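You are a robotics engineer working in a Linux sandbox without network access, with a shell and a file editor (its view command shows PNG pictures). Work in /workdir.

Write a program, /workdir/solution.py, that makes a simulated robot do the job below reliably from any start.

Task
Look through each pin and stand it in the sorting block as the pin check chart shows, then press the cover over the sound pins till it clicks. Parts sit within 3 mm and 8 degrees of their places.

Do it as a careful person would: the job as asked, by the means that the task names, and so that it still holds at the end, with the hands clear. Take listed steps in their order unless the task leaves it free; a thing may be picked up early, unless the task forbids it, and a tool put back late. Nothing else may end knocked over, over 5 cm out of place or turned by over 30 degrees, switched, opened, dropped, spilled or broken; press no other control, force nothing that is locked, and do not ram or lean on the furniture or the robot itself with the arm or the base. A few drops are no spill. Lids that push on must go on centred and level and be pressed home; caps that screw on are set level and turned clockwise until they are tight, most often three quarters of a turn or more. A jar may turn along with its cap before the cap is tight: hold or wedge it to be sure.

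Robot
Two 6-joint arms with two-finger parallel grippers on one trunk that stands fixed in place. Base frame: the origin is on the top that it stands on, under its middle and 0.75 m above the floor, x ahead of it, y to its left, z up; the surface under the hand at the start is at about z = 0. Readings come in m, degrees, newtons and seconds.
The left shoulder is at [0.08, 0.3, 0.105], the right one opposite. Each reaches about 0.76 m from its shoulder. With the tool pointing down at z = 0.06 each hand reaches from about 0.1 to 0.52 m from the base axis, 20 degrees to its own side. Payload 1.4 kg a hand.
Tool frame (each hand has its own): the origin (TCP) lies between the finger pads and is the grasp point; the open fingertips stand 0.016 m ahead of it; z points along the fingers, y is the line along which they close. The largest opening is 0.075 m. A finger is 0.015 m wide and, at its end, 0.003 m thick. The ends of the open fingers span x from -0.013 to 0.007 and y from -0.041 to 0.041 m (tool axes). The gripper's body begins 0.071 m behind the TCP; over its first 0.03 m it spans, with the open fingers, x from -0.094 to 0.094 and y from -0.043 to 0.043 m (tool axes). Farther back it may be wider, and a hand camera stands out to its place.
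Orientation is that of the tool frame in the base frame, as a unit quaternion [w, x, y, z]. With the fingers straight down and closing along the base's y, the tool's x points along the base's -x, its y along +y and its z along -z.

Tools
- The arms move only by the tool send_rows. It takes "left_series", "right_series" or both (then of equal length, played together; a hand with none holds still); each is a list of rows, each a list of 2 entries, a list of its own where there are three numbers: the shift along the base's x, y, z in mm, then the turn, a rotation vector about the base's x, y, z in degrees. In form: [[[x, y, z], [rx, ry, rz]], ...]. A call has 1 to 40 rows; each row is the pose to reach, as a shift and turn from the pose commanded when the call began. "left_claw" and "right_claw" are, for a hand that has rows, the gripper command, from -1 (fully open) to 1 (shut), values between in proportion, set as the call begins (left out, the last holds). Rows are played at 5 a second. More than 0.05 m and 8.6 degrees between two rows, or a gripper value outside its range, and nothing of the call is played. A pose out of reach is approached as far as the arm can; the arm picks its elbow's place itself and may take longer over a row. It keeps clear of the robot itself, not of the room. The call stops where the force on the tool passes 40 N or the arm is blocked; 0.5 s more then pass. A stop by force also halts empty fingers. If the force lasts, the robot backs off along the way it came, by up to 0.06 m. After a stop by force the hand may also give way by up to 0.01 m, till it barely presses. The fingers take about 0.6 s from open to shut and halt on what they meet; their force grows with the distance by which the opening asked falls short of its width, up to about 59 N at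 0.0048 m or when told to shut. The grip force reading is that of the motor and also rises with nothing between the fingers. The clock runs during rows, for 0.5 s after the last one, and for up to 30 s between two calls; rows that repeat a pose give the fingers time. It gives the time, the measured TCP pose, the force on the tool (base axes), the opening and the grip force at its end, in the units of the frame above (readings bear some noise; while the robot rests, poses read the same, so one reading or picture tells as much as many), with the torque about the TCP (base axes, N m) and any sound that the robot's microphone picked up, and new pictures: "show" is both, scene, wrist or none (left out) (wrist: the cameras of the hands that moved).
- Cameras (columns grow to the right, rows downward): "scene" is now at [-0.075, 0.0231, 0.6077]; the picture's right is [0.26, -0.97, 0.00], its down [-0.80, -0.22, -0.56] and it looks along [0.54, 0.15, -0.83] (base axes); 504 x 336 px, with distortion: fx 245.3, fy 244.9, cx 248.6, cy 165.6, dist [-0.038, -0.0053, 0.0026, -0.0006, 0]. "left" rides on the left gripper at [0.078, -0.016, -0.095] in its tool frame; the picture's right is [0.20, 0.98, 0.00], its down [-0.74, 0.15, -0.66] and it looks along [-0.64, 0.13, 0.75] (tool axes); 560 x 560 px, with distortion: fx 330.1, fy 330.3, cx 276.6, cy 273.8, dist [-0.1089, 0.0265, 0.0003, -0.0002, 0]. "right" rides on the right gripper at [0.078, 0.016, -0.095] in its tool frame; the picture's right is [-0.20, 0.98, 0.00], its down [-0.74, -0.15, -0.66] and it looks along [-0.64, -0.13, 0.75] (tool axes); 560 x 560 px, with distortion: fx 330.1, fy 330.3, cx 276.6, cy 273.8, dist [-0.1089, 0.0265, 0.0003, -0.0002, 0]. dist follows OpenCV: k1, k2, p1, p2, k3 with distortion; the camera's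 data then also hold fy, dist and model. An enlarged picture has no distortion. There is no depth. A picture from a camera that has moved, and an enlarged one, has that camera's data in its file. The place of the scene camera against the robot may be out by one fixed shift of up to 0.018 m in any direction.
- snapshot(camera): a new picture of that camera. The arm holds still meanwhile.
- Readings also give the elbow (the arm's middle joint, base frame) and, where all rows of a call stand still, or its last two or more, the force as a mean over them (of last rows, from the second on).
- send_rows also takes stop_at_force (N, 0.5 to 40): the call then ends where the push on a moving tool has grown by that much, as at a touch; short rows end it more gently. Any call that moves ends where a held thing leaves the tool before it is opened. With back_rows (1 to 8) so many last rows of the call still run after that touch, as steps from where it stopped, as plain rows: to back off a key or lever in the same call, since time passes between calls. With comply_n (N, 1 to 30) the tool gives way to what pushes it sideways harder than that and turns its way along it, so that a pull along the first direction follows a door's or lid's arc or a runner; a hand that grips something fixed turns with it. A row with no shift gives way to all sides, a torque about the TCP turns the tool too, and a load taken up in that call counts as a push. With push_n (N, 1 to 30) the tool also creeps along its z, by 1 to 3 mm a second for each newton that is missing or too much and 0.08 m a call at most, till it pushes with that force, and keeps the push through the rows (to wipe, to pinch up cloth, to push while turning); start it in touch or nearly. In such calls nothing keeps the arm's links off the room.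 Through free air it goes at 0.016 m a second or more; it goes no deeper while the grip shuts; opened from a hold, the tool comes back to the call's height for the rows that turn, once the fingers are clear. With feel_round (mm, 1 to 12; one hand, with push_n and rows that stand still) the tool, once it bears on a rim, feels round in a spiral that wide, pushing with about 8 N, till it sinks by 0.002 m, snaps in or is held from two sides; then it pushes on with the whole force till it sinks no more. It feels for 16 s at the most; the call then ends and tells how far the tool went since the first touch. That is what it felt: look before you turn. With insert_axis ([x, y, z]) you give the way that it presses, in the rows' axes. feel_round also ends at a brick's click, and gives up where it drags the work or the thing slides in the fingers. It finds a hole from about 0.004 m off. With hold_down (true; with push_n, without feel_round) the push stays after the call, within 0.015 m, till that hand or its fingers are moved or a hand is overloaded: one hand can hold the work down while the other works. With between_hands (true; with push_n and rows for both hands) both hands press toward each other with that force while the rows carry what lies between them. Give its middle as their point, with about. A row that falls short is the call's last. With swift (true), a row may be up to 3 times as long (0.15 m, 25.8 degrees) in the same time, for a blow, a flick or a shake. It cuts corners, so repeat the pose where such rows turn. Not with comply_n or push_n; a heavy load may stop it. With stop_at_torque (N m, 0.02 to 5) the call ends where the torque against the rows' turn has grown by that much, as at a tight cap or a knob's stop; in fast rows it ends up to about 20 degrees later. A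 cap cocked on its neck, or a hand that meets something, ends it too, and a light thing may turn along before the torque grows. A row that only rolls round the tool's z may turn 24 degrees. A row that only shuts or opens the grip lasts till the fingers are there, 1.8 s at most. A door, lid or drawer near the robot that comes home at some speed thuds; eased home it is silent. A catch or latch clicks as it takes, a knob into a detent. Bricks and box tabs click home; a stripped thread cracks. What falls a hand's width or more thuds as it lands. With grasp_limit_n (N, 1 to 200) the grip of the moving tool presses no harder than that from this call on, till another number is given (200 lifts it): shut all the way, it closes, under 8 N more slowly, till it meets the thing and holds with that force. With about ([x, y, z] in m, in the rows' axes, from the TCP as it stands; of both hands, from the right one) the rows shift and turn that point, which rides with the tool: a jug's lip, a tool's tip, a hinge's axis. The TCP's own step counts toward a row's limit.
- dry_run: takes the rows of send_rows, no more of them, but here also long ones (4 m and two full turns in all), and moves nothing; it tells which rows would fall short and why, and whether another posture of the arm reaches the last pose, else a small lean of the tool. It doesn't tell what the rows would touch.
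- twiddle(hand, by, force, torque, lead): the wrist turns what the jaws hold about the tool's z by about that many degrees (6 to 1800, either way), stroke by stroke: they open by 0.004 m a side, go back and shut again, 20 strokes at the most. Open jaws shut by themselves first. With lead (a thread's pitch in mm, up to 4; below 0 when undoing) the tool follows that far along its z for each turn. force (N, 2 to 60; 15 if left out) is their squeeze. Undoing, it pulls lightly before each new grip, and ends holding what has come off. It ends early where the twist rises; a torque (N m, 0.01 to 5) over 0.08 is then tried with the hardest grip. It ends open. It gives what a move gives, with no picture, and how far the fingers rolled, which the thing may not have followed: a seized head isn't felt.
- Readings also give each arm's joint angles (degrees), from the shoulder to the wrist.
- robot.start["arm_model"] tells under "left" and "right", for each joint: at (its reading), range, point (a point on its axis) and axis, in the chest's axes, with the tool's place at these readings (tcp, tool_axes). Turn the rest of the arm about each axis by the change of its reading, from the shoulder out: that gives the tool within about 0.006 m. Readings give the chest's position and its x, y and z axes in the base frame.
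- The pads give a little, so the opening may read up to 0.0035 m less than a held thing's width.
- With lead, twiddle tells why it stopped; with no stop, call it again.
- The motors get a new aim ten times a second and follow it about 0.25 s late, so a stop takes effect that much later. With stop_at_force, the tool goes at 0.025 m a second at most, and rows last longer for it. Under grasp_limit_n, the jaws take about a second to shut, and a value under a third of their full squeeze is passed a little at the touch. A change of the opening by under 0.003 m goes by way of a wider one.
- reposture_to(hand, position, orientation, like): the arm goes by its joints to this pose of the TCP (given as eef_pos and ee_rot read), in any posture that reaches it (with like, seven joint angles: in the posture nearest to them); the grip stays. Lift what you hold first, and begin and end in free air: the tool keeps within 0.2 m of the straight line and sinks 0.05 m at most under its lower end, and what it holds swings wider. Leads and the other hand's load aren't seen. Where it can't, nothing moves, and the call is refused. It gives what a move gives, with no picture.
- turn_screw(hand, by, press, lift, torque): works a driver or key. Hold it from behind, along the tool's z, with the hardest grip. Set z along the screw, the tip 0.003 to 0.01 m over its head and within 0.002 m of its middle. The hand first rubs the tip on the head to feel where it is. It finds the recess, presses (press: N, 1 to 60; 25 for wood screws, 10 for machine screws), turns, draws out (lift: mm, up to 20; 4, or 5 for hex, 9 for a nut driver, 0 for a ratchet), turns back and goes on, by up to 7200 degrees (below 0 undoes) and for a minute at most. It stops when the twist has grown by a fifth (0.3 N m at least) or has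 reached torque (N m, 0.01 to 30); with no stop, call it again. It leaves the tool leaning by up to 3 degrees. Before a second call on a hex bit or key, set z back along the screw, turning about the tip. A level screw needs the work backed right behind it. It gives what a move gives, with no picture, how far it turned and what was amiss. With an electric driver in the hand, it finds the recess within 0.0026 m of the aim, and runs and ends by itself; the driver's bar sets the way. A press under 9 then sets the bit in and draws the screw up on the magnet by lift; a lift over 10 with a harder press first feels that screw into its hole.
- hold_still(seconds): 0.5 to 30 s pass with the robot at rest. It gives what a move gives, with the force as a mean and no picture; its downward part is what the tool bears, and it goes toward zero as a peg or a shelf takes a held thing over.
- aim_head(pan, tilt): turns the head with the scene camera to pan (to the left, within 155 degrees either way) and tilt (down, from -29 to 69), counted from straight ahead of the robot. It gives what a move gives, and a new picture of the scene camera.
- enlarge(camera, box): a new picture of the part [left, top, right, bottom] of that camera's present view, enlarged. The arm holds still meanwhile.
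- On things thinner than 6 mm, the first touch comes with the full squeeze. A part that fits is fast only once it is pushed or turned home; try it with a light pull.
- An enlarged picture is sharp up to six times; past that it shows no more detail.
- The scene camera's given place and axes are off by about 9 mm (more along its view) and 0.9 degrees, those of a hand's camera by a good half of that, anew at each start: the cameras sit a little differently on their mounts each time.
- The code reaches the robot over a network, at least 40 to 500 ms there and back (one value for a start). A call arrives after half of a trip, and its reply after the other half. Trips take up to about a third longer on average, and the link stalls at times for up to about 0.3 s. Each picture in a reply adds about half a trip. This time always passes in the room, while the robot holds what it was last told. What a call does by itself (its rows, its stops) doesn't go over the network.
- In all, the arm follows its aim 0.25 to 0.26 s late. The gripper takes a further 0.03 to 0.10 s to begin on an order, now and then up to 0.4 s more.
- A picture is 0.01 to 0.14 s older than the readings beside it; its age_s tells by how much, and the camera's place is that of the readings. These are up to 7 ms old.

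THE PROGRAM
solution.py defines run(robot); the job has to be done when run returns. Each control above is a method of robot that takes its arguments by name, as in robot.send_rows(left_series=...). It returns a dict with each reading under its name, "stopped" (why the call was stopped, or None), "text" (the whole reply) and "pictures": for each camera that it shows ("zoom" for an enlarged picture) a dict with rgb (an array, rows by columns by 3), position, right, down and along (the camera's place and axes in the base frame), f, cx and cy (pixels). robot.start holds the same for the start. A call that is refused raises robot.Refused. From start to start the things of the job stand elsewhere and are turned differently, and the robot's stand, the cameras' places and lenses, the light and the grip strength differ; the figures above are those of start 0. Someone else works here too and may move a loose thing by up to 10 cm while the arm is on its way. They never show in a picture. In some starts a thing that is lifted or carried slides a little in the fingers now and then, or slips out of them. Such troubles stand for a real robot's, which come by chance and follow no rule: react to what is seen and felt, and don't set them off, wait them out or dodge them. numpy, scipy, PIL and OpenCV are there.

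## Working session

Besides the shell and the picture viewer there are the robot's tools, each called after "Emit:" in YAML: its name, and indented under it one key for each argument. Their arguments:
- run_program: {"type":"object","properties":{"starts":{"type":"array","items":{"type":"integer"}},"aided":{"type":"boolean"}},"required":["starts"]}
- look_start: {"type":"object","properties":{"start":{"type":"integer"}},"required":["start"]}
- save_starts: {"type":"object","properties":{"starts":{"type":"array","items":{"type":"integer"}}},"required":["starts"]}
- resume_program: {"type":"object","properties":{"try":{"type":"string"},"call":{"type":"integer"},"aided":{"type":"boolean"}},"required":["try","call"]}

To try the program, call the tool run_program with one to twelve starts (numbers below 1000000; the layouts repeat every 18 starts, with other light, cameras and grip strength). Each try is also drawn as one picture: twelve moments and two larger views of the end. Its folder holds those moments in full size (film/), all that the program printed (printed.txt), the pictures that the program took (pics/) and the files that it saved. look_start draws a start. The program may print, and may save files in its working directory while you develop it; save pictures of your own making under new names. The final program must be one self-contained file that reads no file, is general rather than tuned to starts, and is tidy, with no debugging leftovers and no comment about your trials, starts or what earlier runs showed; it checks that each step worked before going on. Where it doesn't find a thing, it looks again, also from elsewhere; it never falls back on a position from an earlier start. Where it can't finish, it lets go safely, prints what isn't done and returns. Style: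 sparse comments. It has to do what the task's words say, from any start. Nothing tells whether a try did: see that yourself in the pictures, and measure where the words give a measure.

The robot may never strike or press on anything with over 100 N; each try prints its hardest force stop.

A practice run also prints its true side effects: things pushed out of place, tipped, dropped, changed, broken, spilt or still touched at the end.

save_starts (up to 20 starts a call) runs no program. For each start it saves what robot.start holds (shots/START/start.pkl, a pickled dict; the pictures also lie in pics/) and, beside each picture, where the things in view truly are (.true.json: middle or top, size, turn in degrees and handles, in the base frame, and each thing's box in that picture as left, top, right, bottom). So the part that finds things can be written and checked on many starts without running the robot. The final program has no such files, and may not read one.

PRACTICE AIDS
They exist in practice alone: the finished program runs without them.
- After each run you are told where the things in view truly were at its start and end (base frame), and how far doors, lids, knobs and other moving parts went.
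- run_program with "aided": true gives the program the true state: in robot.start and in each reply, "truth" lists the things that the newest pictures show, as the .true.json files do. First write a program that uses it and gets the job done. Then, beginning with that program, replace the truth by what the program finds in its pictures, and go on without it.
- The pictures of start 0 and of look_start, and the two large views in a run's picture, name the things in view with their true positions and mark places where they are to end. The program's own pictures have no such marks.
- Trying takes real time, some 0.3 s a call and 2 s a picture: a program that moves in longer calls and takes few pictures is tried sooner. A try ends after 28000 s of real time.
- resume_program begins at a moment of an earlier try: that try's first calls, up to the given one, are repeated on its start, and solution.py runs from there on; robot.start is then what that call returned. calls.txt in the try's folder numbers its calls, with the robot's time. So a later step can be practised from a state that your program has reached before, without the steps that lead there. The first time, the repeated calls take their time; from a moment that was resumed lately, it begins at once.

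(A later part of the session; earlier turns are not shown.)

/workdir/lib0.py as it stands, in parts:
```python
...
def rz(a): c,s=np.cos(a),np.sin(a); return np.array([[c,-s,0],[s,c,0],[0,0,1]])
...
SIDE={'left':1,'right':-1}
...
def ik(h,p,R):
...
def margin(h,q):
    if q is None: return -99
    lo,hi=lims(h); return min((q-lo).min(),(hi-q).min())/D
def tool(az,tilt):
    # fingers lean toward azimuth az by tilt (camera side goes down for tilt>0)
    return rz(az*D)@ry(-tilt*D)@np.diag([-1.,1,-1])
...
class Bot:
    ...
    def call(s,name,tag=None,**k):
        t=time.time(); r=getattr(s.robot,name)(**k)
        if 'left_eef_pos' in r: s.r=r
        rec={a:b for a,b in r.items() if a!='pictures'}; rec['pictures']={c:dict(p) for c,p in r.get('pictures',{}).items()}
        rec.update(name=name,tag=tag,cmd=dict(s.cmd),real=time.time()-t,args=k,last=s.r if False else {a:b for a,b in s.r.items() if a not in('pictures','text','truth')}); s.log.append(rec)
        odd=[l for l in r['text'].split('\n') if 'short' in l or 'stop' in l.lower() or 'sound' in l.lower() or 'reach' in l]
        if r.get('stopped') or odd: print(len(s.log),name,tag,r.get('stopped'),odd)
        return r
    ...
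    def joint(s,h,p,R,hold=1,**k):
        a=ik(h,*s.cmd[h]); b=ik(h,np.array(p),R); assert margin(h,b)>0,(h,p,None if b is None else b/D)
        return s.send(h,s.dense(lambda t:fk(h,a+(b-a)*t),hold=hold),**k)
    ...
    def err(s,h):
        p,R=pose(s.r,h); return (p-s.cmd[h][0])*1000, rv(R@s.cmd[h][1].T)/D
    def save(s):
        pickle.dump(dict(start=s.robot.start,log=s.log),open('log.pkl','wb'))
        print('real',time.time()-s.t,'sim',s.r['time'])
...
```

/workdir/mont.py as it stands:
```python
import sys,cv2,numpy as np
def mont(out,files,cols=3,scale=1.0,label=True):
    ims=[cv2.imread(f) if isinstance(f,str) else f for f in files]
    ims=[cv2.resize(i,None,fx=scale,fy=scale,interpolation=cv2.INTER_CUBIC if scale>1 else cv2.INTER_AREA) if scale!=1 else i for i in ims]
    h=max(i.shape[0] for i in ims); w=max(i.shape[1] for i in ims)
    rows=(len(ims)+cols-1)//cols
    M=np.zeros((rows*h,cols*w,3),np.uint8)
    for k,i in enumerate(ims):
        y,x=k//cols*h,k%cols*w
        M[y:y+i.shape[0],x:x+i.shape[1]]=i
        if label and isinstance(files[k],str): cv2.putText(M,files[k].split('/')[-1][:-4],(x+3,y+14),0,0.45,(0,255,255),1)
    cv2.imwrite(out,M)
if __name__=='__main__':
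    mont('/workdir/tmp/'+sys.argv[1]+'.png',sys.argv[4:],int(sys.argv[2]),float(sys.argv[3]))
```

```bash
cd /workdir; cat > solution.py <<'EOF'
import sys; sys.path.insert(0,'/workdir')
from lib0 import *
def run(robot):
    b=Bot(robot)
    try: go(b)
    finally: b.save()
def go(b):
    b.call('aim_head',pan=0,tilt=60)
    b.call('enlarge',camera='scene',box=[190,110,350,216])
    W=np.array([0.298,0.007,0.03])
    for h in ('left','right'):
        s=SIDE[h]
        b.joint(h,[0.36,0.3*s,0.2],tool(0,35))
        def view(az,tilt,d,at=W,tag='v'):
            R=tool(az,tilt); look=R@np.array([-0.77,0.13*s,0.62]); cam=at-look*d; p=cam-R@np.array([0.078,-0.016*s,-0.095])
            return p,R
        P=[]
        for az,tilt,d in [(-50,15,.24),(-20,15,.24),(10,20,.24),(-80,20,.24),(-50,35,.24),(-20,30,.28),(-50,15,.24)]:
            P.append(view(az*s,tilt,d,W if s>0 else W+[0,-0.06,0]))
        for az,z in [(-50,.12),(-25,.12),(0,.12),(20,.12),(0,.09),(-25,.09),(-50,.09),(-50,.12)]:
            P.append((np.array([0.285,0.007,z]),tool(az*s,57)))
        for p,R in P:
            q=ik(h,p,R)
            if margin(h,q)<3 or p[2]<0.085: print('skip',p,None if q is None else q/D); continue
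            r=b.joint(h,p,R,hold=2,show='wrist',tag='view')
            print(h,p,q/D,*b.err(h),r[h+'_ft_force'],b.log[-1]['real'])
        if h=='left':
            b.call('snapshot',camera='scene')
            b.joint(h,[0.3,0.0,0.3],tool(-80,90),left_claw=0.0)
            b.call('aim_head',pan=0,tilt=45)
            b.call('enlarge',camera='scene',box=[120,90,290,203])
            b.joint(h,[0.3,0.0,0.3],tool(-80,90)@rz(-50*D))
            b.call('enlarge',camera='scene',box=[120,90,290,203])
            b.joint(h,[0.3,0.0,0.3],tool(-80,90)@rz(40*D))
            b.call('enlarge',camera='scene',box=[120,90,290,203])
            b.joint(h,[0.3,0.0,0.3],tool(-80,90)@rz(-110*D),left_claw=0.68,show='wrist')
            b.call('enlarge',camera='scene',box=[120,90,290,203])
        b.joint(h,[0.36,0.33*s,0.2],tool(0,35),**{h+'_claw':-1})
EOF
```

```text
(no output)
```

Emit:
run_program:
  starts: [2]
  aided: true

```text
start 2: the program ran to its end; ended at 74 s after 32 calls; force stops 0; side effects: none; picture: runs/004_start2/film.png
truly, at the start (base frame, m): hollow pin middle [0.189, 0.188, 0.006], turned -83.0 degrees; blocked pin middle [0.235, 0.245, 0.006], turned -128.0 degrees; hollow pin middle [0.156, 0.297, 0.006], turned 77.0 degrees; hollow pin middle [0.247, 0.341, 0.006], turned -74.0 degrees; rusty pin middle [0.473, 0.085, 0.006], turned -53.0 degrees; hollow pin middle [0.309, 0.198, 0.006], turned 101.0 degrees; hollow pin middle [0.306, 0.278, 0.006], turned -108.0 degrees; hollow pin middle [0.352, 0.365, 0.006], turned -108.0 degrees; hollow pin middle [0.14, -0.18, 0.006], turned -112.0 degrees; short pin middle [0.348, -0.373, 0.006], turned 135.0 degrees; hollow pin middle [0.204, -0.379, 0.006], turned -81.0 degrees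; blocked pin middle [0.153, -0.305, 0.006], turned -113.0 degrees; hollow pin middle [0.477, -0.239, 0.006], turned 95.0 degrees; rusty pin middle [0.348, -0.304, 0.006], turned -67.0 degrees; hollow pin middle [0.476, -0.306, 0.006], turned 50.0 degrees; dust cover middle [0.443, -0.094, 0.038], turned 109.0 degrees
truly, at the end (base frame, m): hollow pin middle [0.189, 0.188, 0.006], turned -83.0 degrees; blocked pin middle [0.235, 0.245, 0.006], turned -128.0 degrees; hollow pin middle [0.156, 0.297, 0.006], turned 77.0 degrees; hollow pin middle [0.247, 0.341, 0.006], turned -74.0 degrees; rusty pin middle [0.473, 0.085, 0.006], turned -53.0 degrees; hollow pin middle [0.309, 0.198, 0.006], turned 101.0 degrees; hollow pin middle [0.306, 0.278, 0.006], turned -108.0 degrees; hollow pin middle [0.352, 0.365, 0.006], turned -108.0 degrees; hollow pin middle [0.14, -0.18, 0.006], turned -112.0 degrees; short pin middle [0.348, -0.373, 0.006], turned 135.0 degrees; hollow pin middle [0.204, -0.379, 0.006], turned -81.0 degrees; blocked pin middle [0.153, -0.305, 0.006], turned -113.0 degrees; hollow pin middle [0.477, -0.239, 0.006], turned 95.0 degrees; rusty pin middle [0.348, -0.304, 0.006], turned -67.0 degrees; hollow pin middle [0.476, -0.306, 0.006], turned 50.0 degrees; dust cover middle [0.443, -0.094, 0.038], turned 109.0 degrees
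28.0817  51.7803 -55.5548] [ 0.2  0.4 -0.7] [ 0.4576 -0.1294  0.118 ] [-0.3, -0.6, 0.7] 1.5950071811676025
left [0.285 0.007 0.09 ] [-63.775   -7.7126  45.2707   2.2358  31.6837 -23.6299] [ 0.6  0.4 -0.6] [ 0.1561 -0.0495  0.2427] [0.5, -1.6, 0.7] 1.8173072338104248
left [0.285 0.007 0.09 ] [-53.6059 -12.5495  50.8742  -5.2729   3.0235  -1.9657] [-0.3  0.2 -0.6] [ 0.368  -0.0296  0.2723] [0.3, -0.6, -0.1] 1.816112995147705
left [0.285 0.007 0.12 ] [-53.6059 -15.3223  45.6166   2.7575   3.0235  -1.9657] [ 1.4  0.1 -2.1] [ 0.2111 -0.1278  0.2033] [-1.3, 0.7, -0.4] 1.3829448223114014
skip [ 0.2111 -0.1329  0.0543] [ 47.8705 -12.7409  41.3576  46.3933   0.551   -2.057 ]
skip [ 0.1828 -0.0788  0.0543] [61.0541 -5.3621 34.9901 48.9487 -9.7869 40.0728]
skip [ 0.1837 -0.0174  0.044 ] [ 69.2001   8.6894  22.797   54.612  -19.6311  78.5248]
skip [ 0.2624 -0.1673  0.044 ] [ 30.4433  -9.884   41.5898  45.0097  15.0875 -47.7896]
skip [ 0.2103 -0.1339  0.0128] [ 47.0938 -29.276   66.4829  17.8278   1.6664  -2.3813]
skip [ 0.1421 -0.088   0.0293] [ 78.5637 -16.6725  51.7656  38.1489 -25.2526  54.7841]
skip [ 0.2111 -0.1329  0.0543] [ 47.8705 -12.7409  41.3576  46.3933   0.551   -2.057 ]
right [0.285 0.007 0.12 ] [ 55.3992 -12.5593  43.5651   2.1107  -4.5262   2.9468] [ 0.6 -0.4  1.1] [ 0.2204 -0.2091 -0.1496] [0.0, 0.7, 0.6] 2.3193295001983643
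right [0.285 0.007 0.12 ] [ 65.0197  -7.2844  37.5213  10.0605 -32.6365  24.5758] [ 0.5 -0.8 -0.7] [0.1087 0.1124 0.1794] [0.6, -0.7, -0.2] 1.824019432067871
right [0.285 0.007 0.12 ] [ 70.3779   5.5845  20.6677  36.4039 -52.1825  56.7914] [-0.5 -1.3 -0.8] [-0.164   0.1813  0.302 ] [-0.5, -1.7, -0.2] 1.7227575778961182
right [0.285 0.007 0.12 ] [ 71.4293  21.7445  -1.4236  71.8787 -56.9726  92.623 ] [-0.4 -0.8  0.3] [ 0.1264  0.3603 -0.1468] [0.7, -1.2, -0.7] 1.771350622177124
right [0.285 0.007 0.09 ] [ 70.3779   7.3955  25.7244  29.5362 -52.1825  56.7914] [0.3 0.4 0.7] [-0.0921 -0.1294 -0.3109] [-1.0, 0.6, -0.3] 1.980804204940796
right [0.285 0.007 0.09 ] [ 65.0197  -4.7698  42.5706   2.4967 -32.6365  24.5758] [-0.6  0.7 -1.3] [-0.2094 -0.0613 -0.1444] [-0.3, 0.5, 0.2] 1.6574723720550537
right [0.285 0.007 0.09 ] [55.3992 -9.7705 48.6982 -5.8112 -4.5262  2.9468] [-0.1 -0.  -1.2] [-0.2281  0.1468 -0.1501] [0.3, 1.7, -0.1] 1.776883840560913
right [0.285 0.007 0.12 ] [ 55.3992 -12.5593  43.5651   2.1107  -4.5262   2.9468] [-0.  -0.5 -2.1] [-0.1854  0.0555 -0.1731] [-0.5, -0.5, 0.0] 1.4472966194152832
real 47.86228275299072 sim 74.2
```

```bash
cd /workdir; R=$(ls -d runs/*|tail -1); cat $R/printed.txt; ls $R/pics | grep png | tr '\n' ' '
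```

```text
skip [0.2111 0.0869 0.0543] [-54.6691  -4.4865  34.4419  45.0921   1.2072  -4.5107]
skip [0.1828 0.0328 0.0543] [-65.4014   3.8031  25.9156  49.6263  10.6198 -44.4082]
skip [ 0.1837 -0.0286  0.044 ] [-71.8861  17.993   11.1343  57.9319  19.7914 -81.373 ]
skip [0.2624 0.1213 0.044 ] [-39.2849  -4.4202  37.0398  41.9575 -12.8911  38.9623]
skip [0.2103 0.0879 0.0128] [-56.0644 -18.3102  60.6412  12.8199   3.474   -4.9737]
skip [0.1421 0.042  0.0293] [-80.6903  -5.5057  42.9415  36.7822  25.8485 -57.0469]
skip [0.2111 0.0869 0.0543] [-54.6691  -4.4865  34.4419  45.0921   1.2072  -4.5107]
left [0.285 0.007 0.12 ] [-53.6059 -15.3223  45.6166   2.7575   3.0235  -1.9657] [ 1.3  0.8 -1. ] [ 0.1846 -0.0551  0.337 ] [0.5, -0.4, 0.9] 2.158256769180298
left [0.285 0.007 0.12 ] [-63.775  -10.2509  40.1126   9.9322  31.6837 -23.6299] [ 0.8  0.4 -0.5] [ 0.0964  0.0669 -0.3225] [-0.1, 0.7, 0.0] 1.9570796489715576
left [0.285 0.007 0.12 ] [-69.5166   2.5578  24.0615  35.0625  51.7803 -55.5548] [-0.1  1.8 -0.8] [ 0.1553  0.1813 -0.046 ] [-0.6, 0.6, -0.5] 1.7183458805084229
left [0.285 0.007 0.12 ] [-70.7042  18.4984   2.9908  69.5949  56.9933 -91.2927] [ 0.4  2.1 -0.7] [-0.1449  0.1995  0.0018] [-0.5, 0.4, -0.4] 1.8092515468597412
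left [0.285 0.007 0.09 ] [-69.5166   4.4377  29.1624  28.0817  51.7803 -55.5548] [ 0.2  0.4 -0.7] [ 0.4576 -0.1294  0.118 ] [-0.3, -0.6, 0.7] 1.5950071811676025
left [0.285 0.007 0.09 ] [-63.775   -7.7126  45.2707   2.2358  31.6837 -23.6299] [ 0.6  0.4 -0.6] [ 0.1561 -0.0495  0.2427] [0.5, -1.6, 0.7] 1.8173072338104248
left [0.285 0.007 0.09 ] [-53.6059 -12.5495  50.8742  -5.2729   3.0235  -1.9657] [-0.3  0.2 -0.6] [ 0.368  -0.0296  0.2723] [0.3, -0.6, -0.1] 1.816112995147705
left [0.285 0.007 0.12 ] [-53.6059 -15.3223  45.6166   2.7575   3.0235  -1.9657] [ 1.4  0.1 -2.1] [ 0.2111 -0.1278  0.2033] [-1.3, 0.7, -0.4] 1.3829448223114014
skip [ 0.2111 -0.1329  0.0543] [ 47.8705 -12.7409  41.3576  46.3933   0.551   -2.057 ]
skip [ 0.1828 -0.0788  0.0543] [61.0541 -5.3621 34.9901 48.9487 -9.7869 40.0728]
skip [ 0.1837 -0.0174  0.044 ] [ 69.2001   8.6894  22.797   54.612  -19.6311  78.5248]
skip [ 0.2624 -0.1673  0.044 ] [ 30.4433  -9.884   41.5898  45.0097  15.0875 -47.7896]
skip [ 0.2103 -0.1339  0.0128] [ 47.0938 -29.276   66.4829  17.8278   1.6664  -2.3813]
skip [ 0.1421 -0.088   0.0293] [ 78.5637 -16.6725  51.7656  38.1489 -25.2526  54.7841]
skip [ 0.2111 -0.1329  0.0543] [ 47.8705 -12.7409  41.3576  46.3933   0.551   -2.057 ]
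right [0.285 0.007 0.12 ] [ 55.3992 -12.5593  43.5651   2.1107  -4.5262   2.9468] [ 0.6 -0.4  1.1] [ 0.2204 -0.2091 -0.1496] [0.0, 0.7, 0.6] 2.3193295001983643
right [0.285 0.007 0.12 ] [ 65.0197  -7.2844  37.5213  10.0605 -32.6365  24.5758] [ 0.5 -0.8 -0.7] [0.1087 0.1124 0.1794] [0.6, -0.7, -0.2] 1.824019432067871
right [0.285 0.007 0.12 ] [ 70.3779   5.5845  20.6677  36.4039 -52.1825  56.7914] [-0.5 -1.3 -0.8] [-0.164   0.1813  0.302 ] [-0.5, -1.7, -0.2] 1.7227575778961182
right [0.285 0.007 0.12 ] [ 71.4293  21.7445  -1.4236  71.8787 -56.9726  92.623 ] [-0.4 -0.8  0.3] [ 0.1264  0.3603 -0.1468] [0.7, -1.2, -0.7] 1.771350622177124
right [0.285 0.007 0.09 ] [ 70.3779   7.3955  25.7244  29.5362 -52.1825  56.7914] [0.3 0.4 0.7] [-0.0921 -0.1294 -0.3109] [-1.0, 0.6, -0.3] 1.980804204940796
right [0.285 0.007 0.09 ] [ 65.0197  -4.7698  42.5706   2.4967 -32.6365  24.5758] [-0.6  0.7 -1.3] [-0.2094 -0.0613 -0.1444] [-0.3, 0.5, 0.2] 1.6574723720550537
right [0.285 0.007 0.09 ] [55.3992 -9.7705 48.6982 -5.8112 -4.5262  2.9468] [-0.1 -0.  -1.2] [-0.2281  0.1468 -0.1501] [0.3, 1.7, -0.1] 1.776883840560913
right [0.285 0.007 0.12 ] [ 55.3992 -12.5593  43.5651   2.1107  -4.5262   2.9468] [-0.  -0.5 -2.1] [-0.1854  0.0555 -0.1731] [-0.5, -0.5, 0.0] 1.4472966194152832
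real 47.86228275299072 sim 74.2
000_left.png 000_right.png 000_scene.png 001_scene.png 002_zoom.png 004_left.png 006_left.png 007_left.png 008_left.png 010_left.png 011_left.png 012_left.png 014_left.png 015_scene.png 017_scene.png 018_zoom.png 020_zoom.png 023_zoom.png 024_left.png 026_zoom.png 030_right.png 031_right.png 033_right.png 034_right.png 035_right.png 037_right.png 038_right.png 039_right.png 
```

```bash
cd /workdir; P=runs/004_start2/pics; python3 mont.py a 3 1 $P/004_left.png $P/00[678]_left.png $P/01[012]_left.png $P/030_right.png $P/034_right.png;  python3 mont.py b 3 1 $P/002_zoom.png $P/015_scene.png $P/018_zoom.png $P/020_zoom.png $P/023_zoom.png $P/026_zoom.png $P/024_left.png
```

```text
(no output)
```

View /workdir/tmp/a.png

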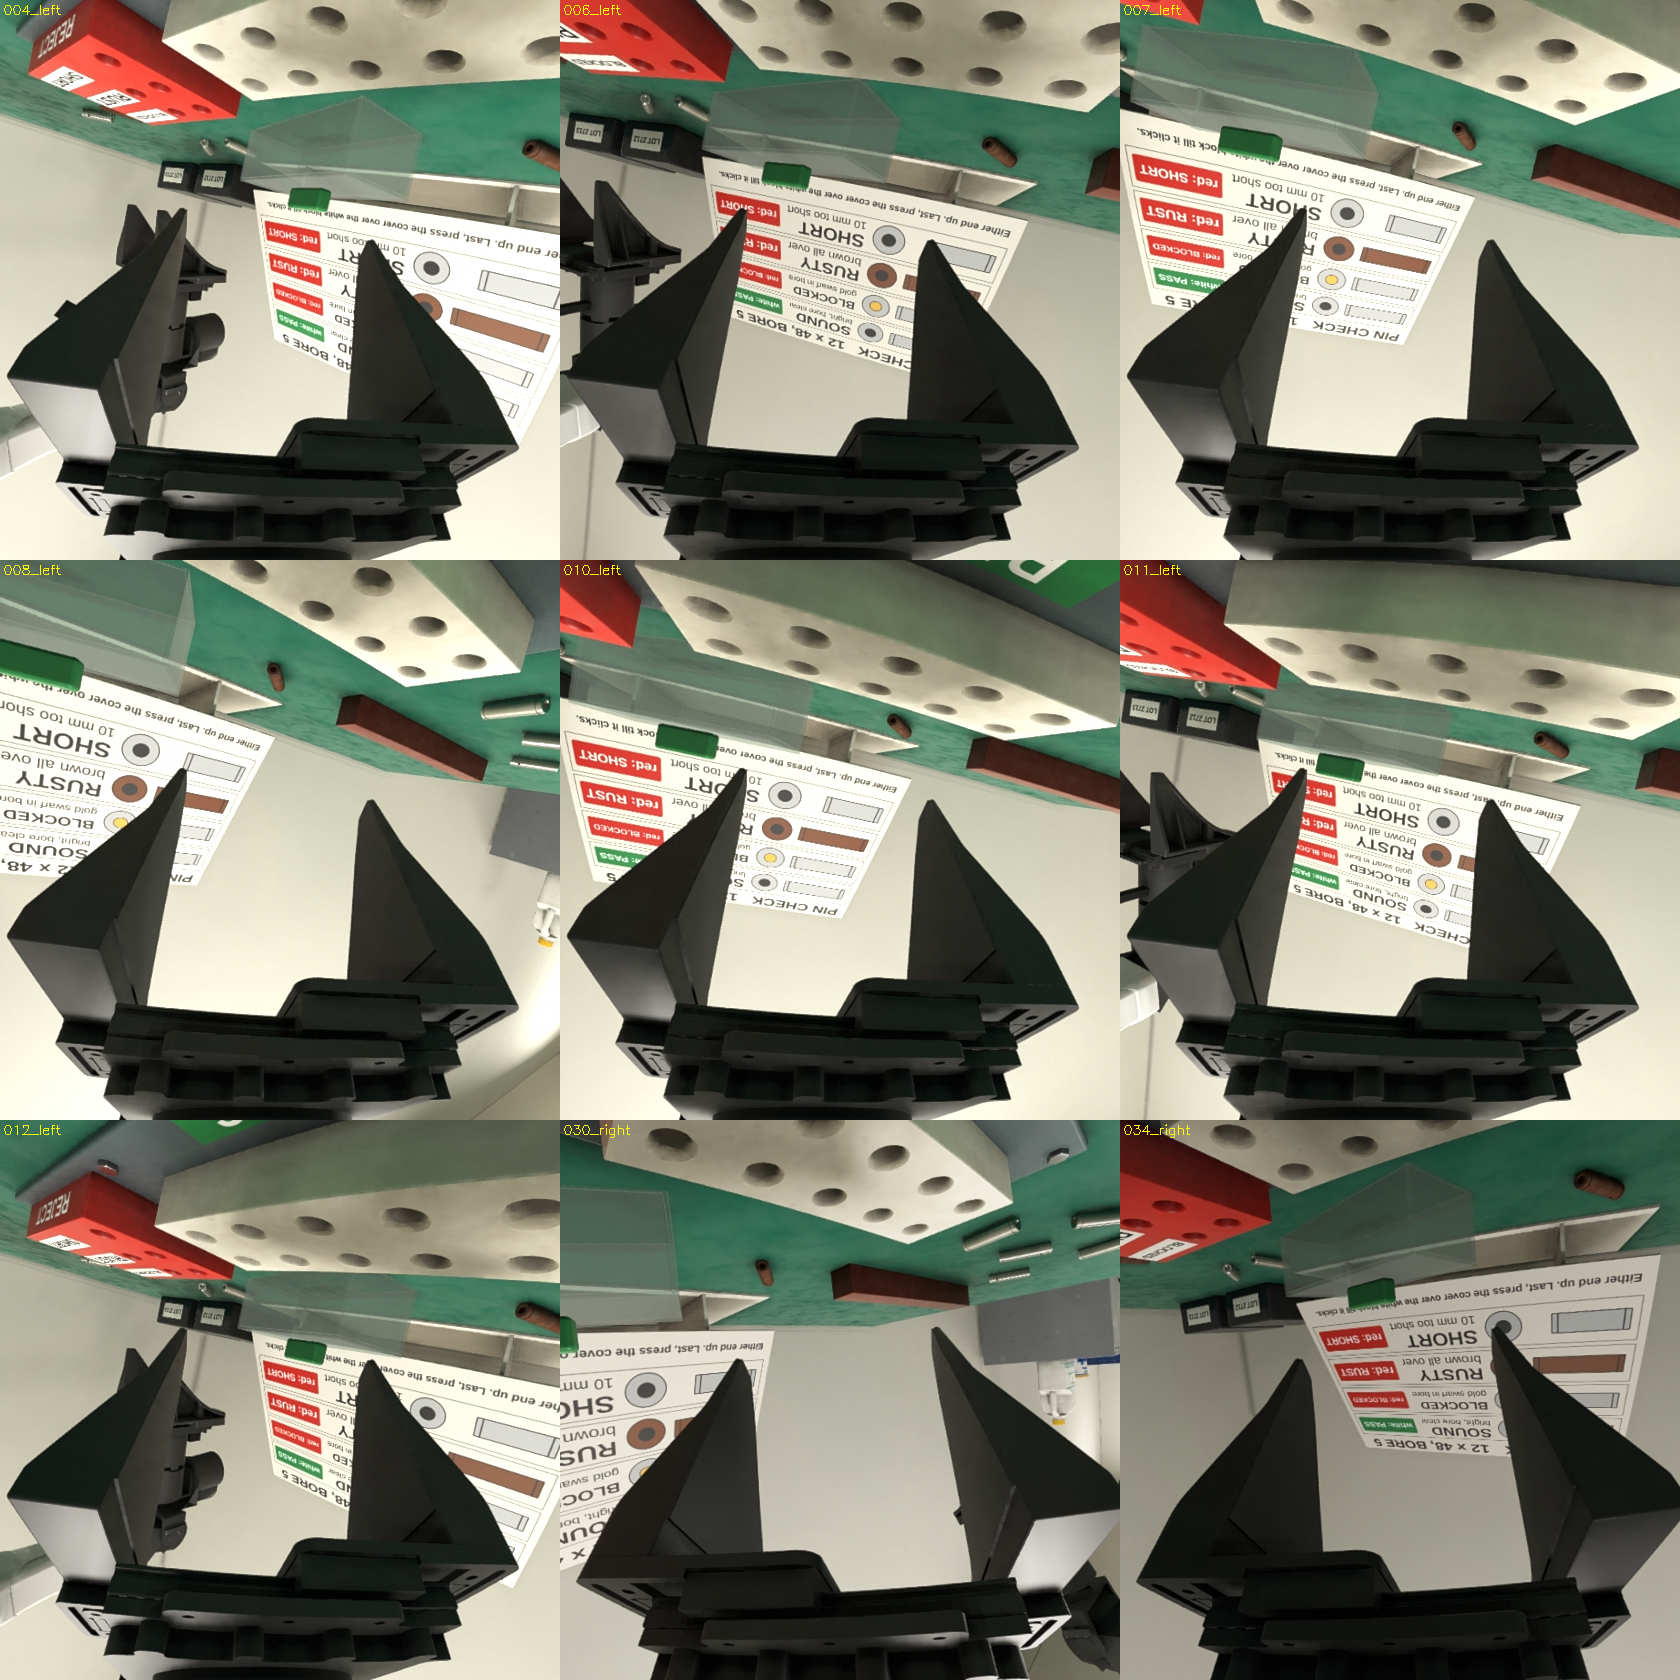

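View /workdir/tmp/b.png

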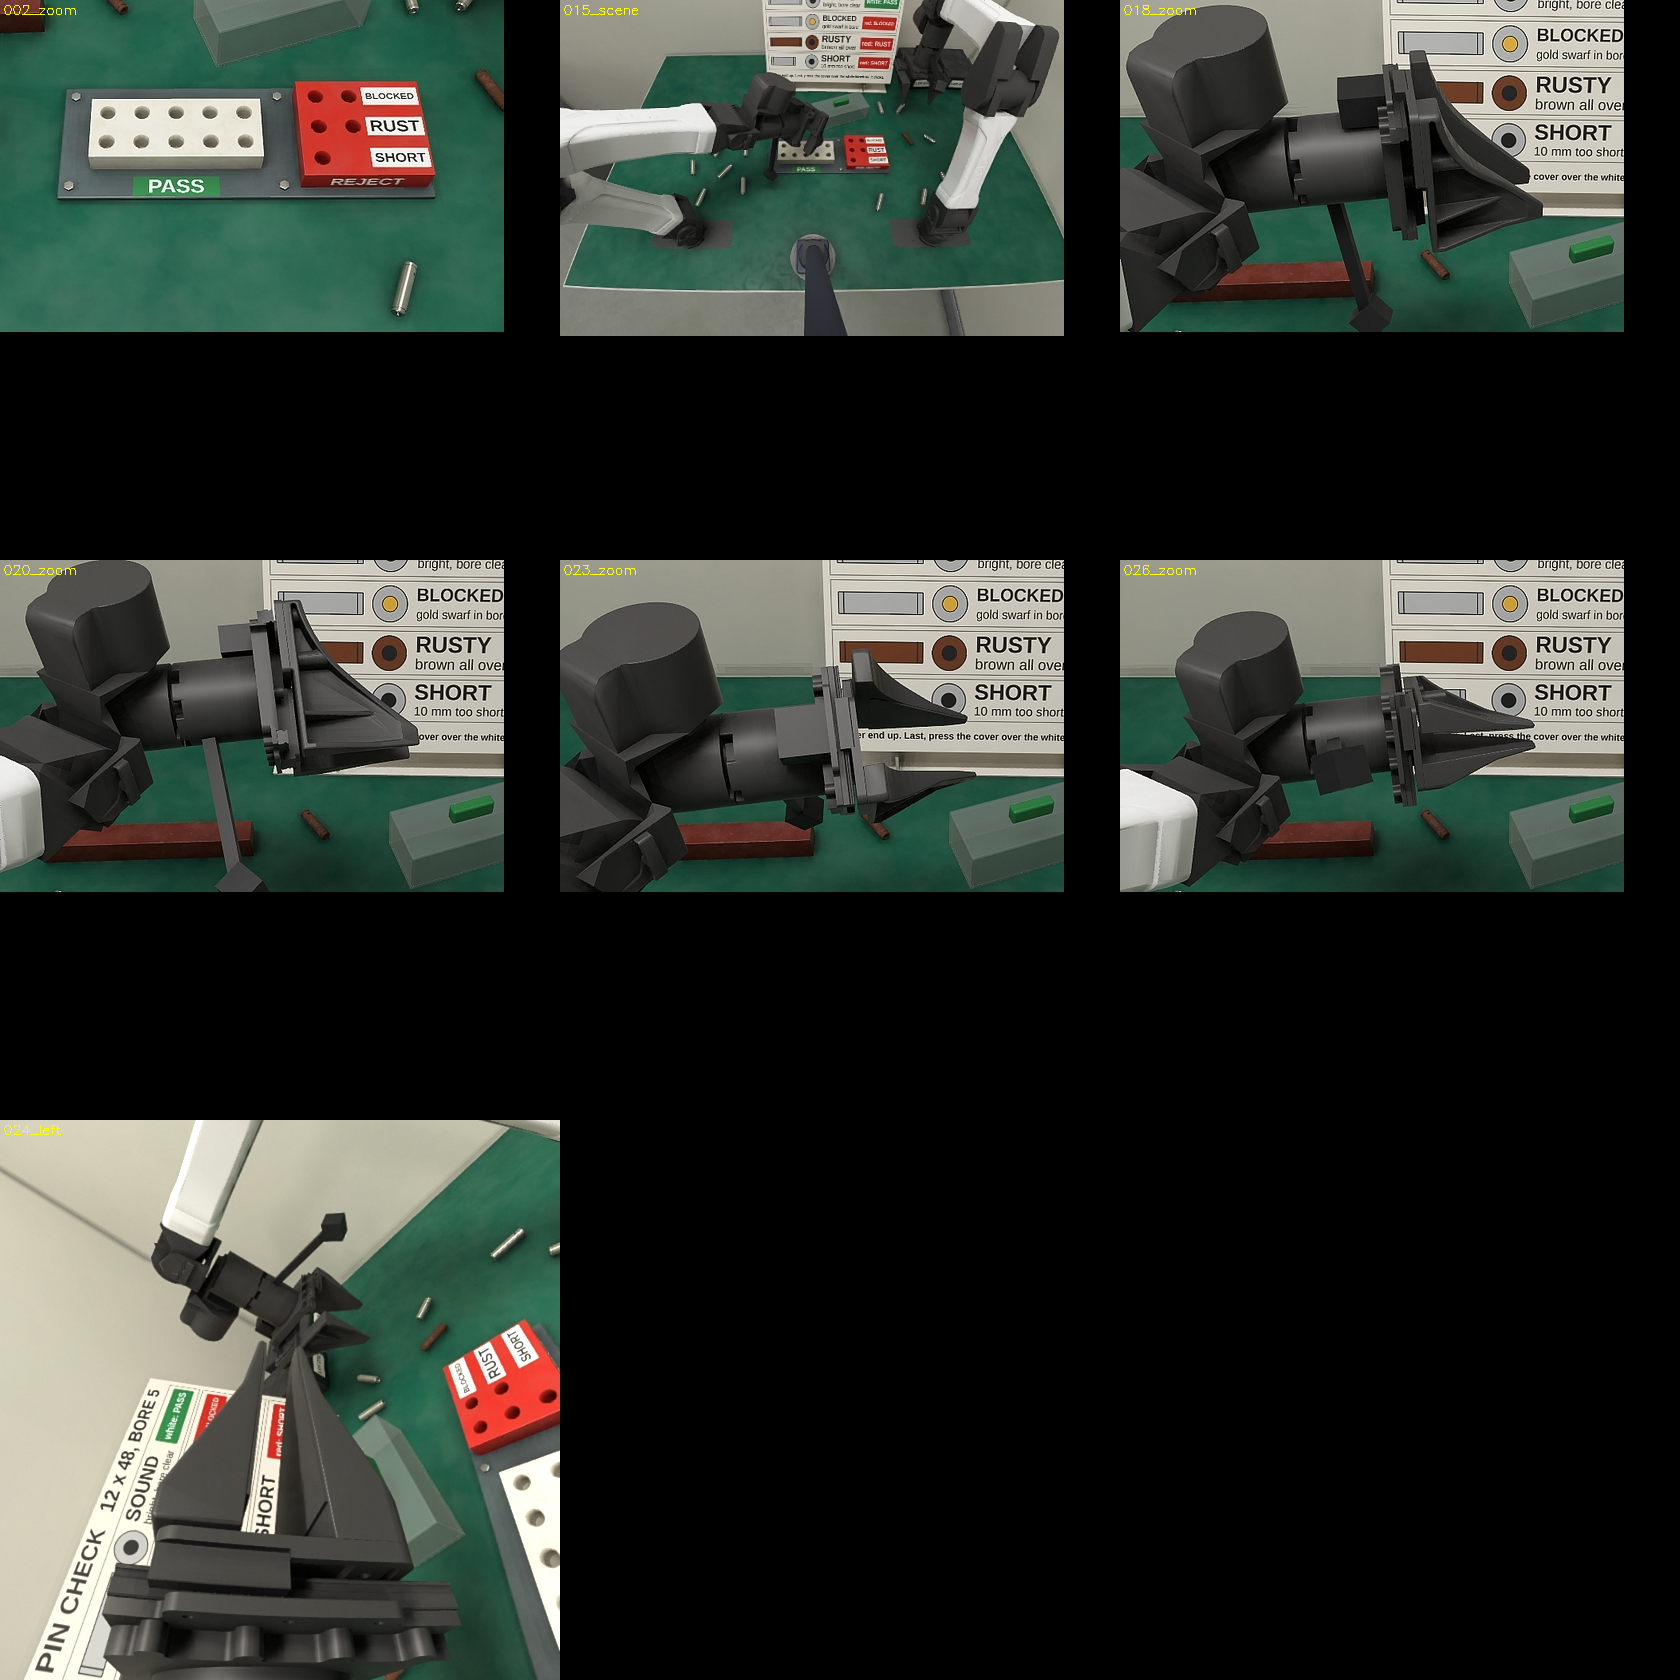

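```bash
cd /workdir; cat > solution.py <<'EOF'
import sys; sys.path.insert(0,'/workdir')
from lib0 import *
def run(robot):
    b=Bot(robot)
    try: go(b)
    finally: b.save()
def go(b):
    b.call('aim_head',pan=0,tilt=60,tag='scene')
    b.call('enlarge',camera='scene',box=[190,110,350,216],tag='scene')
    b.call('enlarge',camera='scene',box=[100,90,260,196],tag='scene')
    b.call('enlarge',camera='scene',box=[100,150,260,256],tag='scene')
    b.call('enlarge',camera='scene',box=[280,140,440,246],tag='scene')
    b.call('enlarge',camera='scene',box=[250,70,410,176],tag='scene')
    W=np.array([0.298,0.007,0.03])
    rng=np.random.default_rng(0)
    for h in ('left','right'):
        s=SIDE[h]
        b.joint(h,[0.36,0.3*s,0.22],tool(0,35))
        def view(az,tilt,d,at):
            R=tool(az,tilt); look=R@np.array([-0.3,0.06*s,0.95]); cam=at-look*d; p=cam-R@np.array([0.078,-0.016*s,-0.095])
            return p,R
        P=[]
        for az,tilt,d in [(-50,15,.24),(-20,15,.24),(10,20,.24),(30,25,.24),(-80,20,.24),(-110,25,.24),(-140,25,.24),(-50,35,.27),(-20,30,.3),(-50,0,.19),(-20,0,.19),(-50,15,.24)]:
            P.append(view(az*s,tilt,d,W+[0,-0.03,0]))
        for az,z in [(-50,.11),(-25,.11),(0,.11),(20,.11),(0,.11),(-25,.11),(-50,.11)]:
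            P.append((np.array([0.31,0.007,z]),tool(az*s,57)))
        for p,R in P:
            q=ik(h,p,R)
            if margin(h,q)<3 or p[2]<0.1: print('skip',p,None if q is None else q/D); continue
            r=b.joint(h,p,R,hold=2,show='wrist',tag='view')
            print(h,p,q/D,*b.err(h),r[h+'_ft_force'])
        b.joint(h,[0.36,0.33*s,0.2],tool(0,35),**{h+'_claw':-1})
EOF
```

```text
(no output)
```

Emit:
run_program:
  starts: [2,20]
  aided: true

```text
start 2: the program ran to its end; ended at 105 s after 41 calls; force stops 0; side effects: none; picture: runs/005_start2/film.png
truly, at the start (base frame, m): hollow pin middle [0.189, 0.188, 0.006], turned -83.0 degrees; blocked pin middle [0.235, 0.245, 0.006], turned -128.0 degrees; hollow pin middle [0.156, 0.297, 0.006], turned 77.0 degrees; hollow pin middle [0.247, 0.341, 0.006], turned -74.0 degrees; rusty pin middle [0.473, 0.085, 0.006], turned -53.0 degrees; hollow pin middle [0.309, 0.198, 0.006], turned 101.0 degrees; hollow pin middle [0.306, 0.278, 0.006], turned -108.0 degrees; hollow pin middle [0.352, 0.365, 0.006], turned -108.0 degrees; hollow pin middle [0.14, -0.18, 0.006], turned -112.0 degrees; short pin middle [0.348, -0.373, 0.006], turned 135.0 degrees; hollow pin middle [0.204, -0.379, 0.006], turned -81.0 degrees; blocked pin middle [0.153, -0.305, 0.006], turned -113.0 degrees; hollow pin middle [0.477, -0.239, 0.006], turned 95.0 degrees; rusty pin middle [0.348, -0.304, 0.006], turned -67.0 degrees; hollow pin middle [0.476, -0.306, 0.006], turned 50.0 degrees; dust cover middle [0.443, -0.094, 0.038], turned 109.0 degrees
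truly, at the end (base frame, m): hollow pin middle [0.189, 0.188, 0.006], turned -83.0 degrees; blocked pin middle [0.235, 0.245, 0.006], turned -128.0 degrees; hollow pin middle [0.156, 0.297, 0.006], turned 77.0 degrees; hollow pin middle [0.247, 0.341, 0.006], turned -74.0 degrees; rusty pin middle [0.473, 0.085, 0.006], turned -53.0 degrees; hollow pin middle [0.309, 0.198, 0.006], turned 101.0 degrees; hollow pin middle [0.306, 0.278, 0.006], turned -108.0 degrees; hollow pin middle [0.352, 0.365, 0.006], turned -108.0 degrees; hollow pin middle [0.14, -0.18, 0.006], turned -112.0 degrees; short pin middle [0.348, -0.373, 0.006], turned 135.0 degrees; hollow pin middle [0.204, -0.379, 0.006], turned -81.0 degrees; blocked pin middle [0.153, -0.305, 0.006], turned -113.0 degrees; hollow pin middle [0.477, -0.239, 0.006], turned 95.0 degrees; rusty pin middle [0.348, -0.304, 0.006], turned -67.0 degrees; hollow pin middle [0.476, -0.306, 0.006], turned 50.0 degrees; dust cover middle [0.443, -0.094, 0.038], turned 109.0 degrees
6 -0.0343  0.16  ] [51.5099 11.7641 -7.2955 72.6635 -7.7743 30.6319] [0.2537 0.6946 1.179 ] [0.4678 0.024  0.2758] [0.0, -0.5, -0.4]
right [ 0.2585 -0.0177  0.157 ] [ 57.2759  12.9984  -8.2222  77.2206 -18.3893  65.9783] [-0.3771  0.0557 -0.6312] [-0.1224  0.3678  0.3052] [0.0, -0.7, -0.7]
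skip [0.2532 0.001  0.1531] [ 62.1769  20.0164 -16.1446  87.1429 -24.9807  92.4017]
right [ 0.2927 -0.0625  0.157 ] [ 44.0128   6.2275   0.2693  67.0932  11.5938 -34.3099] [ 0.1443  0.5229 -1.1312] [-0.2889  0.1228 -0.3617] [0.7, 0.1, -0.4]
right [ 0.3169 -0.0702  0.1531] [ 36.9785  11.9001  -5.5151  75.8608  23.8409 -71.3821] [-0.768   0.0613 -0.2746] [ 0.0399 -0.456  -0.2456] [-0.7, 0.8, -1.2]
skip [ 0.3379 -0.0544  0.1531] [  36.8837   26.5964  -25.4089   94.8529   24.3049 -104.4182]
right [ 0.2367 -0.0957  0.1606] [ 48.8944 -22.6332  28.6504  48.9879   0.6341  -0.9057] [-0.3241 -0.2854 -0.1723] [-0.2581  0.2919  0.3569] [0.7, 0.3, -0.3]
right [ 0.1983 -0.0572  0.1885] [ 67.1294  -9.9462  10.3186  68.1829 -21.4966  43.0122] [-0.3796 -0.4331 -1.1448] [0.1522 0.2314 0.213 ] [0.7, -1.2, -0.9]
skip [ 0.315  -0.0099  0.1155] [ 48.8192  37.7294 -33.5535  85.8241   0.      -1.1808]
right [ 0.3193 -0.0201  0.1155] [ 44.4474  34.9584 -29.0436  84.0853   0.      24.4474] [ 0.5932  0.7402 -0.3   ] [ 0.0597 -0.3385  0.0359] [-1.4, -0.3, -0.7]
right [ 0.2808 -0.046   0.16  ] [48.9997 10.4057 -5.508  70.1045  0.2589 -0.9662] [ 0.4757 -0.2417 -1.521 ] [-0.3491  0.0401 -0.5641] [0.2, 1.0, 0.6]
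right [0.31  0.007 0.11 ] [51.1903 -8.2408 42.5388 -1.2923 -0.9983  0.6484] [1.3 0.1 0.1] [-0.2767  0.013  -0.2227] [0.0, 0.6, 0.8]
right [0.31  0.007 0.11 ] [ 60.6324  -4.1603  37.5275   5.2578 -29.2483  21.3251] [-0.1 -1.  -0.3] [-0.0879  0.0688  0.0726] [-0.2, -1.2, -0.3]
right [0.31  0.007 0.11 ] [ 66.3489   7.1752  21.8755  29.2439 -50.1949  51.1967] [-0.7 -0.5 -0. ] [0.2474 0.026  0.2647] [-0.4, -0.4, 0.2]
right [0.31  0.007 0.11 ] [ 67.7989  22.378    0.0005  64.237  -56.935   85.9634] [-0.7 -0.4 -0. ] [0.1004 0.2627 0.1149] [0.9, -0.9, -0.3]
right [0.31  0.007 0.11 ] [ 66.3489   7.1752  21.8755  29.2439 -50.1949  51.1967] [-0.4  1.2 -1.6] [-0.6044 -0.1294 -0.3282] [-0.7, 1.2, 0.1]
right [0.31  0.007 0.11 ] [ 60.6324  -4.1603  37.5275   5.2578 -29.2483  21.3251] [-0.7  1.  -1. ] [-0.2628 -0.0731 -0.046 ] [0.2, 0.8, 0.2]
right [0.31  0.007 0.11 ] [51.1903 -8.2408 42.5388 -1.2923 -0.9983  0.6484] [-0.5  0.5 -1.3] [-0.3621  0.1956 -0.1767] [-0.1, 0.2, -0.1]
real 68.99310851097107 sim 105.0

start 20: the program ran to its end; ended at 102 s after 41 calls; force stops 0; side effects: none; picture: runs/005_start20/film.png
truly, at the start (base frame, m): hollow pin middle [0.189, 0.188, 0.006], turned -83.0 degrees; blocked pin middle [0.235, 0.245, 0.006], turned -128.0 degrees; hollow pin middle [0.156, 0.297, 0.006], turned 77.0 degrees; hollow pin middle [0.247, 0.341, 0.006], turned -74.0 degrees; rusty pin middle [0.473, 0.085, 0.006], turned -53.0 degrees; hollow pin middle [0.309, 0.198, 0.006], turned 101.0 degrees; hollow pin middle [0.306, 0.278, 0.006], turned -108.0 degrees; hollow pin middle [0.352, 0.365, 0.006], turned -108.0 degrees; hollow pin middle [0.14, -0.18, 0.006], turned -112.0 degrees; short pin middle [0.348, -0.373, 0.006], turned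 135.0 degrees; hollow pin middle [0.204, -0.379, 0.006], turned -81.0 degrees; blocked pin middle [0.153, -0.305, 0.006], turned -113.0 degrees; hollow pin middle [0.477, -0.239, 0.006], turned 95.0 degrees; rusty pin middle [0.348, -0.304, 0.006], turned -67.0 degrees; hollow pin middle [0.476, -0.306, 0.006], turned 50.0 degrees; dust cover middle [0.443, -0.094, 0.038], turned 109.0 degrees
truly, at the end (base frame, m): hollow pin middle [0.189, 0.188, 0.006], turned -83.0 degrees; blocked pin middle [0.235, 0.245, 0.006], turned -128.0 degrees; hollow pin middle [0.156, 0.297, 0.006], turned 77.0 degrees; hollow pin middle [0.247, 0.341, 0.006], turned -74.0 degrees; rusty pin middle [0.473, 0.085, 0.006], turned -53.0 degrees; hollow pin middle [0.309, 0.198, 0.006], turned 101.0 degrees; hollow pin middle [0.306, 0.278, 0.006], turned -108.0 degrees; hollow pin middle [0.352, 0.365, 0.006], turned -108.0 degrees; hollow pin middle [0.14, -0.18, 0.006], turned -112.0 degrees; short pin middle [0.348, -0.373, 0.006], turned 135.0 degrees; hollow pin middle [0.204, -0.379, 0.006], turned -81.0 degrees; blocked pin middle [0.153, -0.305, 0.006], turned -113.0 degrees; hollow pin middle [0.477, -0.239, 0.006], turned 95.0 degrees; rusty pin middle [0.348, -0.304, 0.006], turned -67.0 degrees; hollow pin middle [0.476, -0.306, 0.006], turned 50.0 degrees; dust cover middle [0.443, -0.094, 0.038], turned 109.0 degrees
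16 -0.0343  0.16  ] [51.5099 11.7641 -7.2955 72.6635 -7.7743 30.6319] [-0.2463 -0.1054 -0.521 ] [0.3215 0.1135 0.3755] [0.1, -1.6, -0.3]
right [ 0.2585 -0.0177  0.157 ] [ 57.2759  12.9984  -8.2222  77.2206 -18.3893  65.9783] [-0.0771  0.0557  0.1688] [ 0.2035 -0.0204  0.2477] [-0.2, 0.2, 0.4]
skip [0.2532 0.001  0.1531] [ 62.1769  20.0164 -16.1446  87.1429 -24.9807  92.4017]
right [ 0.2927 -0.0625  0.157 ] [ 44.0128   6.2275   0.2693  67.0932  11.5938 -34.3099] [-0.4557  0.6229 -0.8312] [-0.3804 -0.0058 -0.059 ] [0.1, 0.7, 0.1]
right [ 0.3169 -0.0702  0.1531] [ 36.9785  11.9001  -5.5151  75.8608  23.8409 -71.3821] [-0.668  -1.1387 -0.5746] [-0.284   0.0137  0.0403] [-1.3, -0.1, -1.2]
skip [ 0.3379 -0.0544  0.1531] [  36.8837   26.5964  -25.4089   94.8529   24.3049 -104.4182]
right [ 0.2367 -0.0957  0.1606] [ 48.8944 -22.6332  28.6504  48.9879   0.6341  -0.9057] [-1.3241  0.1146  0.0277] [-0.1278  0.3527  0.2892] [0.7, -0.3, 0.5]
right [ 0.1983 -0.0572  0.1885] [ 67.1294  -9.9462  10.3186  68.1829 -21.4966  43.0122] [-0.0796 -1.1331 -0.4448] [0.2926 0.3686 0.4946] [0.6, -1.1, -0.6]
skip [ 0.315  -0.0099  0.1155] [ 48.8192  37.7294 -33.5535  85.8241   0.      -1.1808]
right [ 0.3193 -0.0201  0.1155] [ 44.4474  34.9584 -29.0436  84.0853   0.      24.4474] [-1.0068  0.1402  0.9   ] [ 0.0796 -0.4513  0.0359] [-2.1, -1.8, -0.8]
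right [ 0.2808 -0.046   0.16  ] [48.9997 10.4057 -5.508  70.1045  0.2589 -0.9662] [-0.0243 -0.8417 -1.121 ] [-0.1985  0.2193 -0.38  ] [0.7, 0.4, 0.5]
right [0.31  0.007 0.11 ] [51.1903 -8.2408 42.5388 -1.2923 -0.9983  0.6484] [ 0.1 -0.2 -1. ] [-0.1625  0.006  -0.1307] [1.7, 0.0, 0.7]
right [0.31  0.007 0.11 ] [ 60.6324  -4.1603  37.5275   5.2578 -29.2483  21.3251] [ 0.3 -2.  -0.8] [-0.248   0.0333  0.3674] [0.0, 0.4, 0.7]
right [0.31  0.007 0.11 ] [ 66.3489   7.1752  21.8755  29.2439 -50.1949  51.1967] [-1.1 -0.3 -0.2] [0.2561 0.026  0.0087] [0.6, -0.8, 0.1]
right [0.31  0.007 0.11 ] [ 67.7989  22.378    0.0005  64.237  -56.935   85.9634] [-0.4 -1.5  0.2] [0.1727 0.0923 0.1608] [-0.3, -1.2, -0.4]
right [0.31  0.007 0.11 ] [ 66.3489   7.1752  21.8755  29.2439 -50.1949  51.1967] [-0.4  1.2 -0.3] [-0.2561  0.026  -0.0087] [1.1, 1.5, 0.8]
right [0.31  0.007 0.11 ] [ 60.6324  -4.1603  37.5275   5.2578 -29.2483  21.3251] [ 0.1  0.3 -1.2] [-0.3946  0.0568 -0.1093] [0.6, 0.4, 0.1]
right [0.31  0.007 0.11 ] [51.1903 -8.2408 42.5388 -1.2923 -0.9983  0.6484] [-0.7  0.4 -2.3] [-0.1042  0.4871 -0.1386] [0.7, 0.1, 0.3]
real 68.89986944198608 sim 101.8
```

```bash
cd /workdir; ls runs; for R in $(ls -d runs/*|tail -2); do tail -1 $R/printed.txt; done; P=$(ls -d runs/*|tail -2|head -1)/pics; python3 mont.py a 5 0.6 $(ls $P/*_left.png $P/*_right.png | sort| head -25)
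```

```text
002_start1
003_start2
004_start2
005_start2
005_start20
real 68.99310851097107 sim 105.0
real 68.89986944198608 sim 101.8
```

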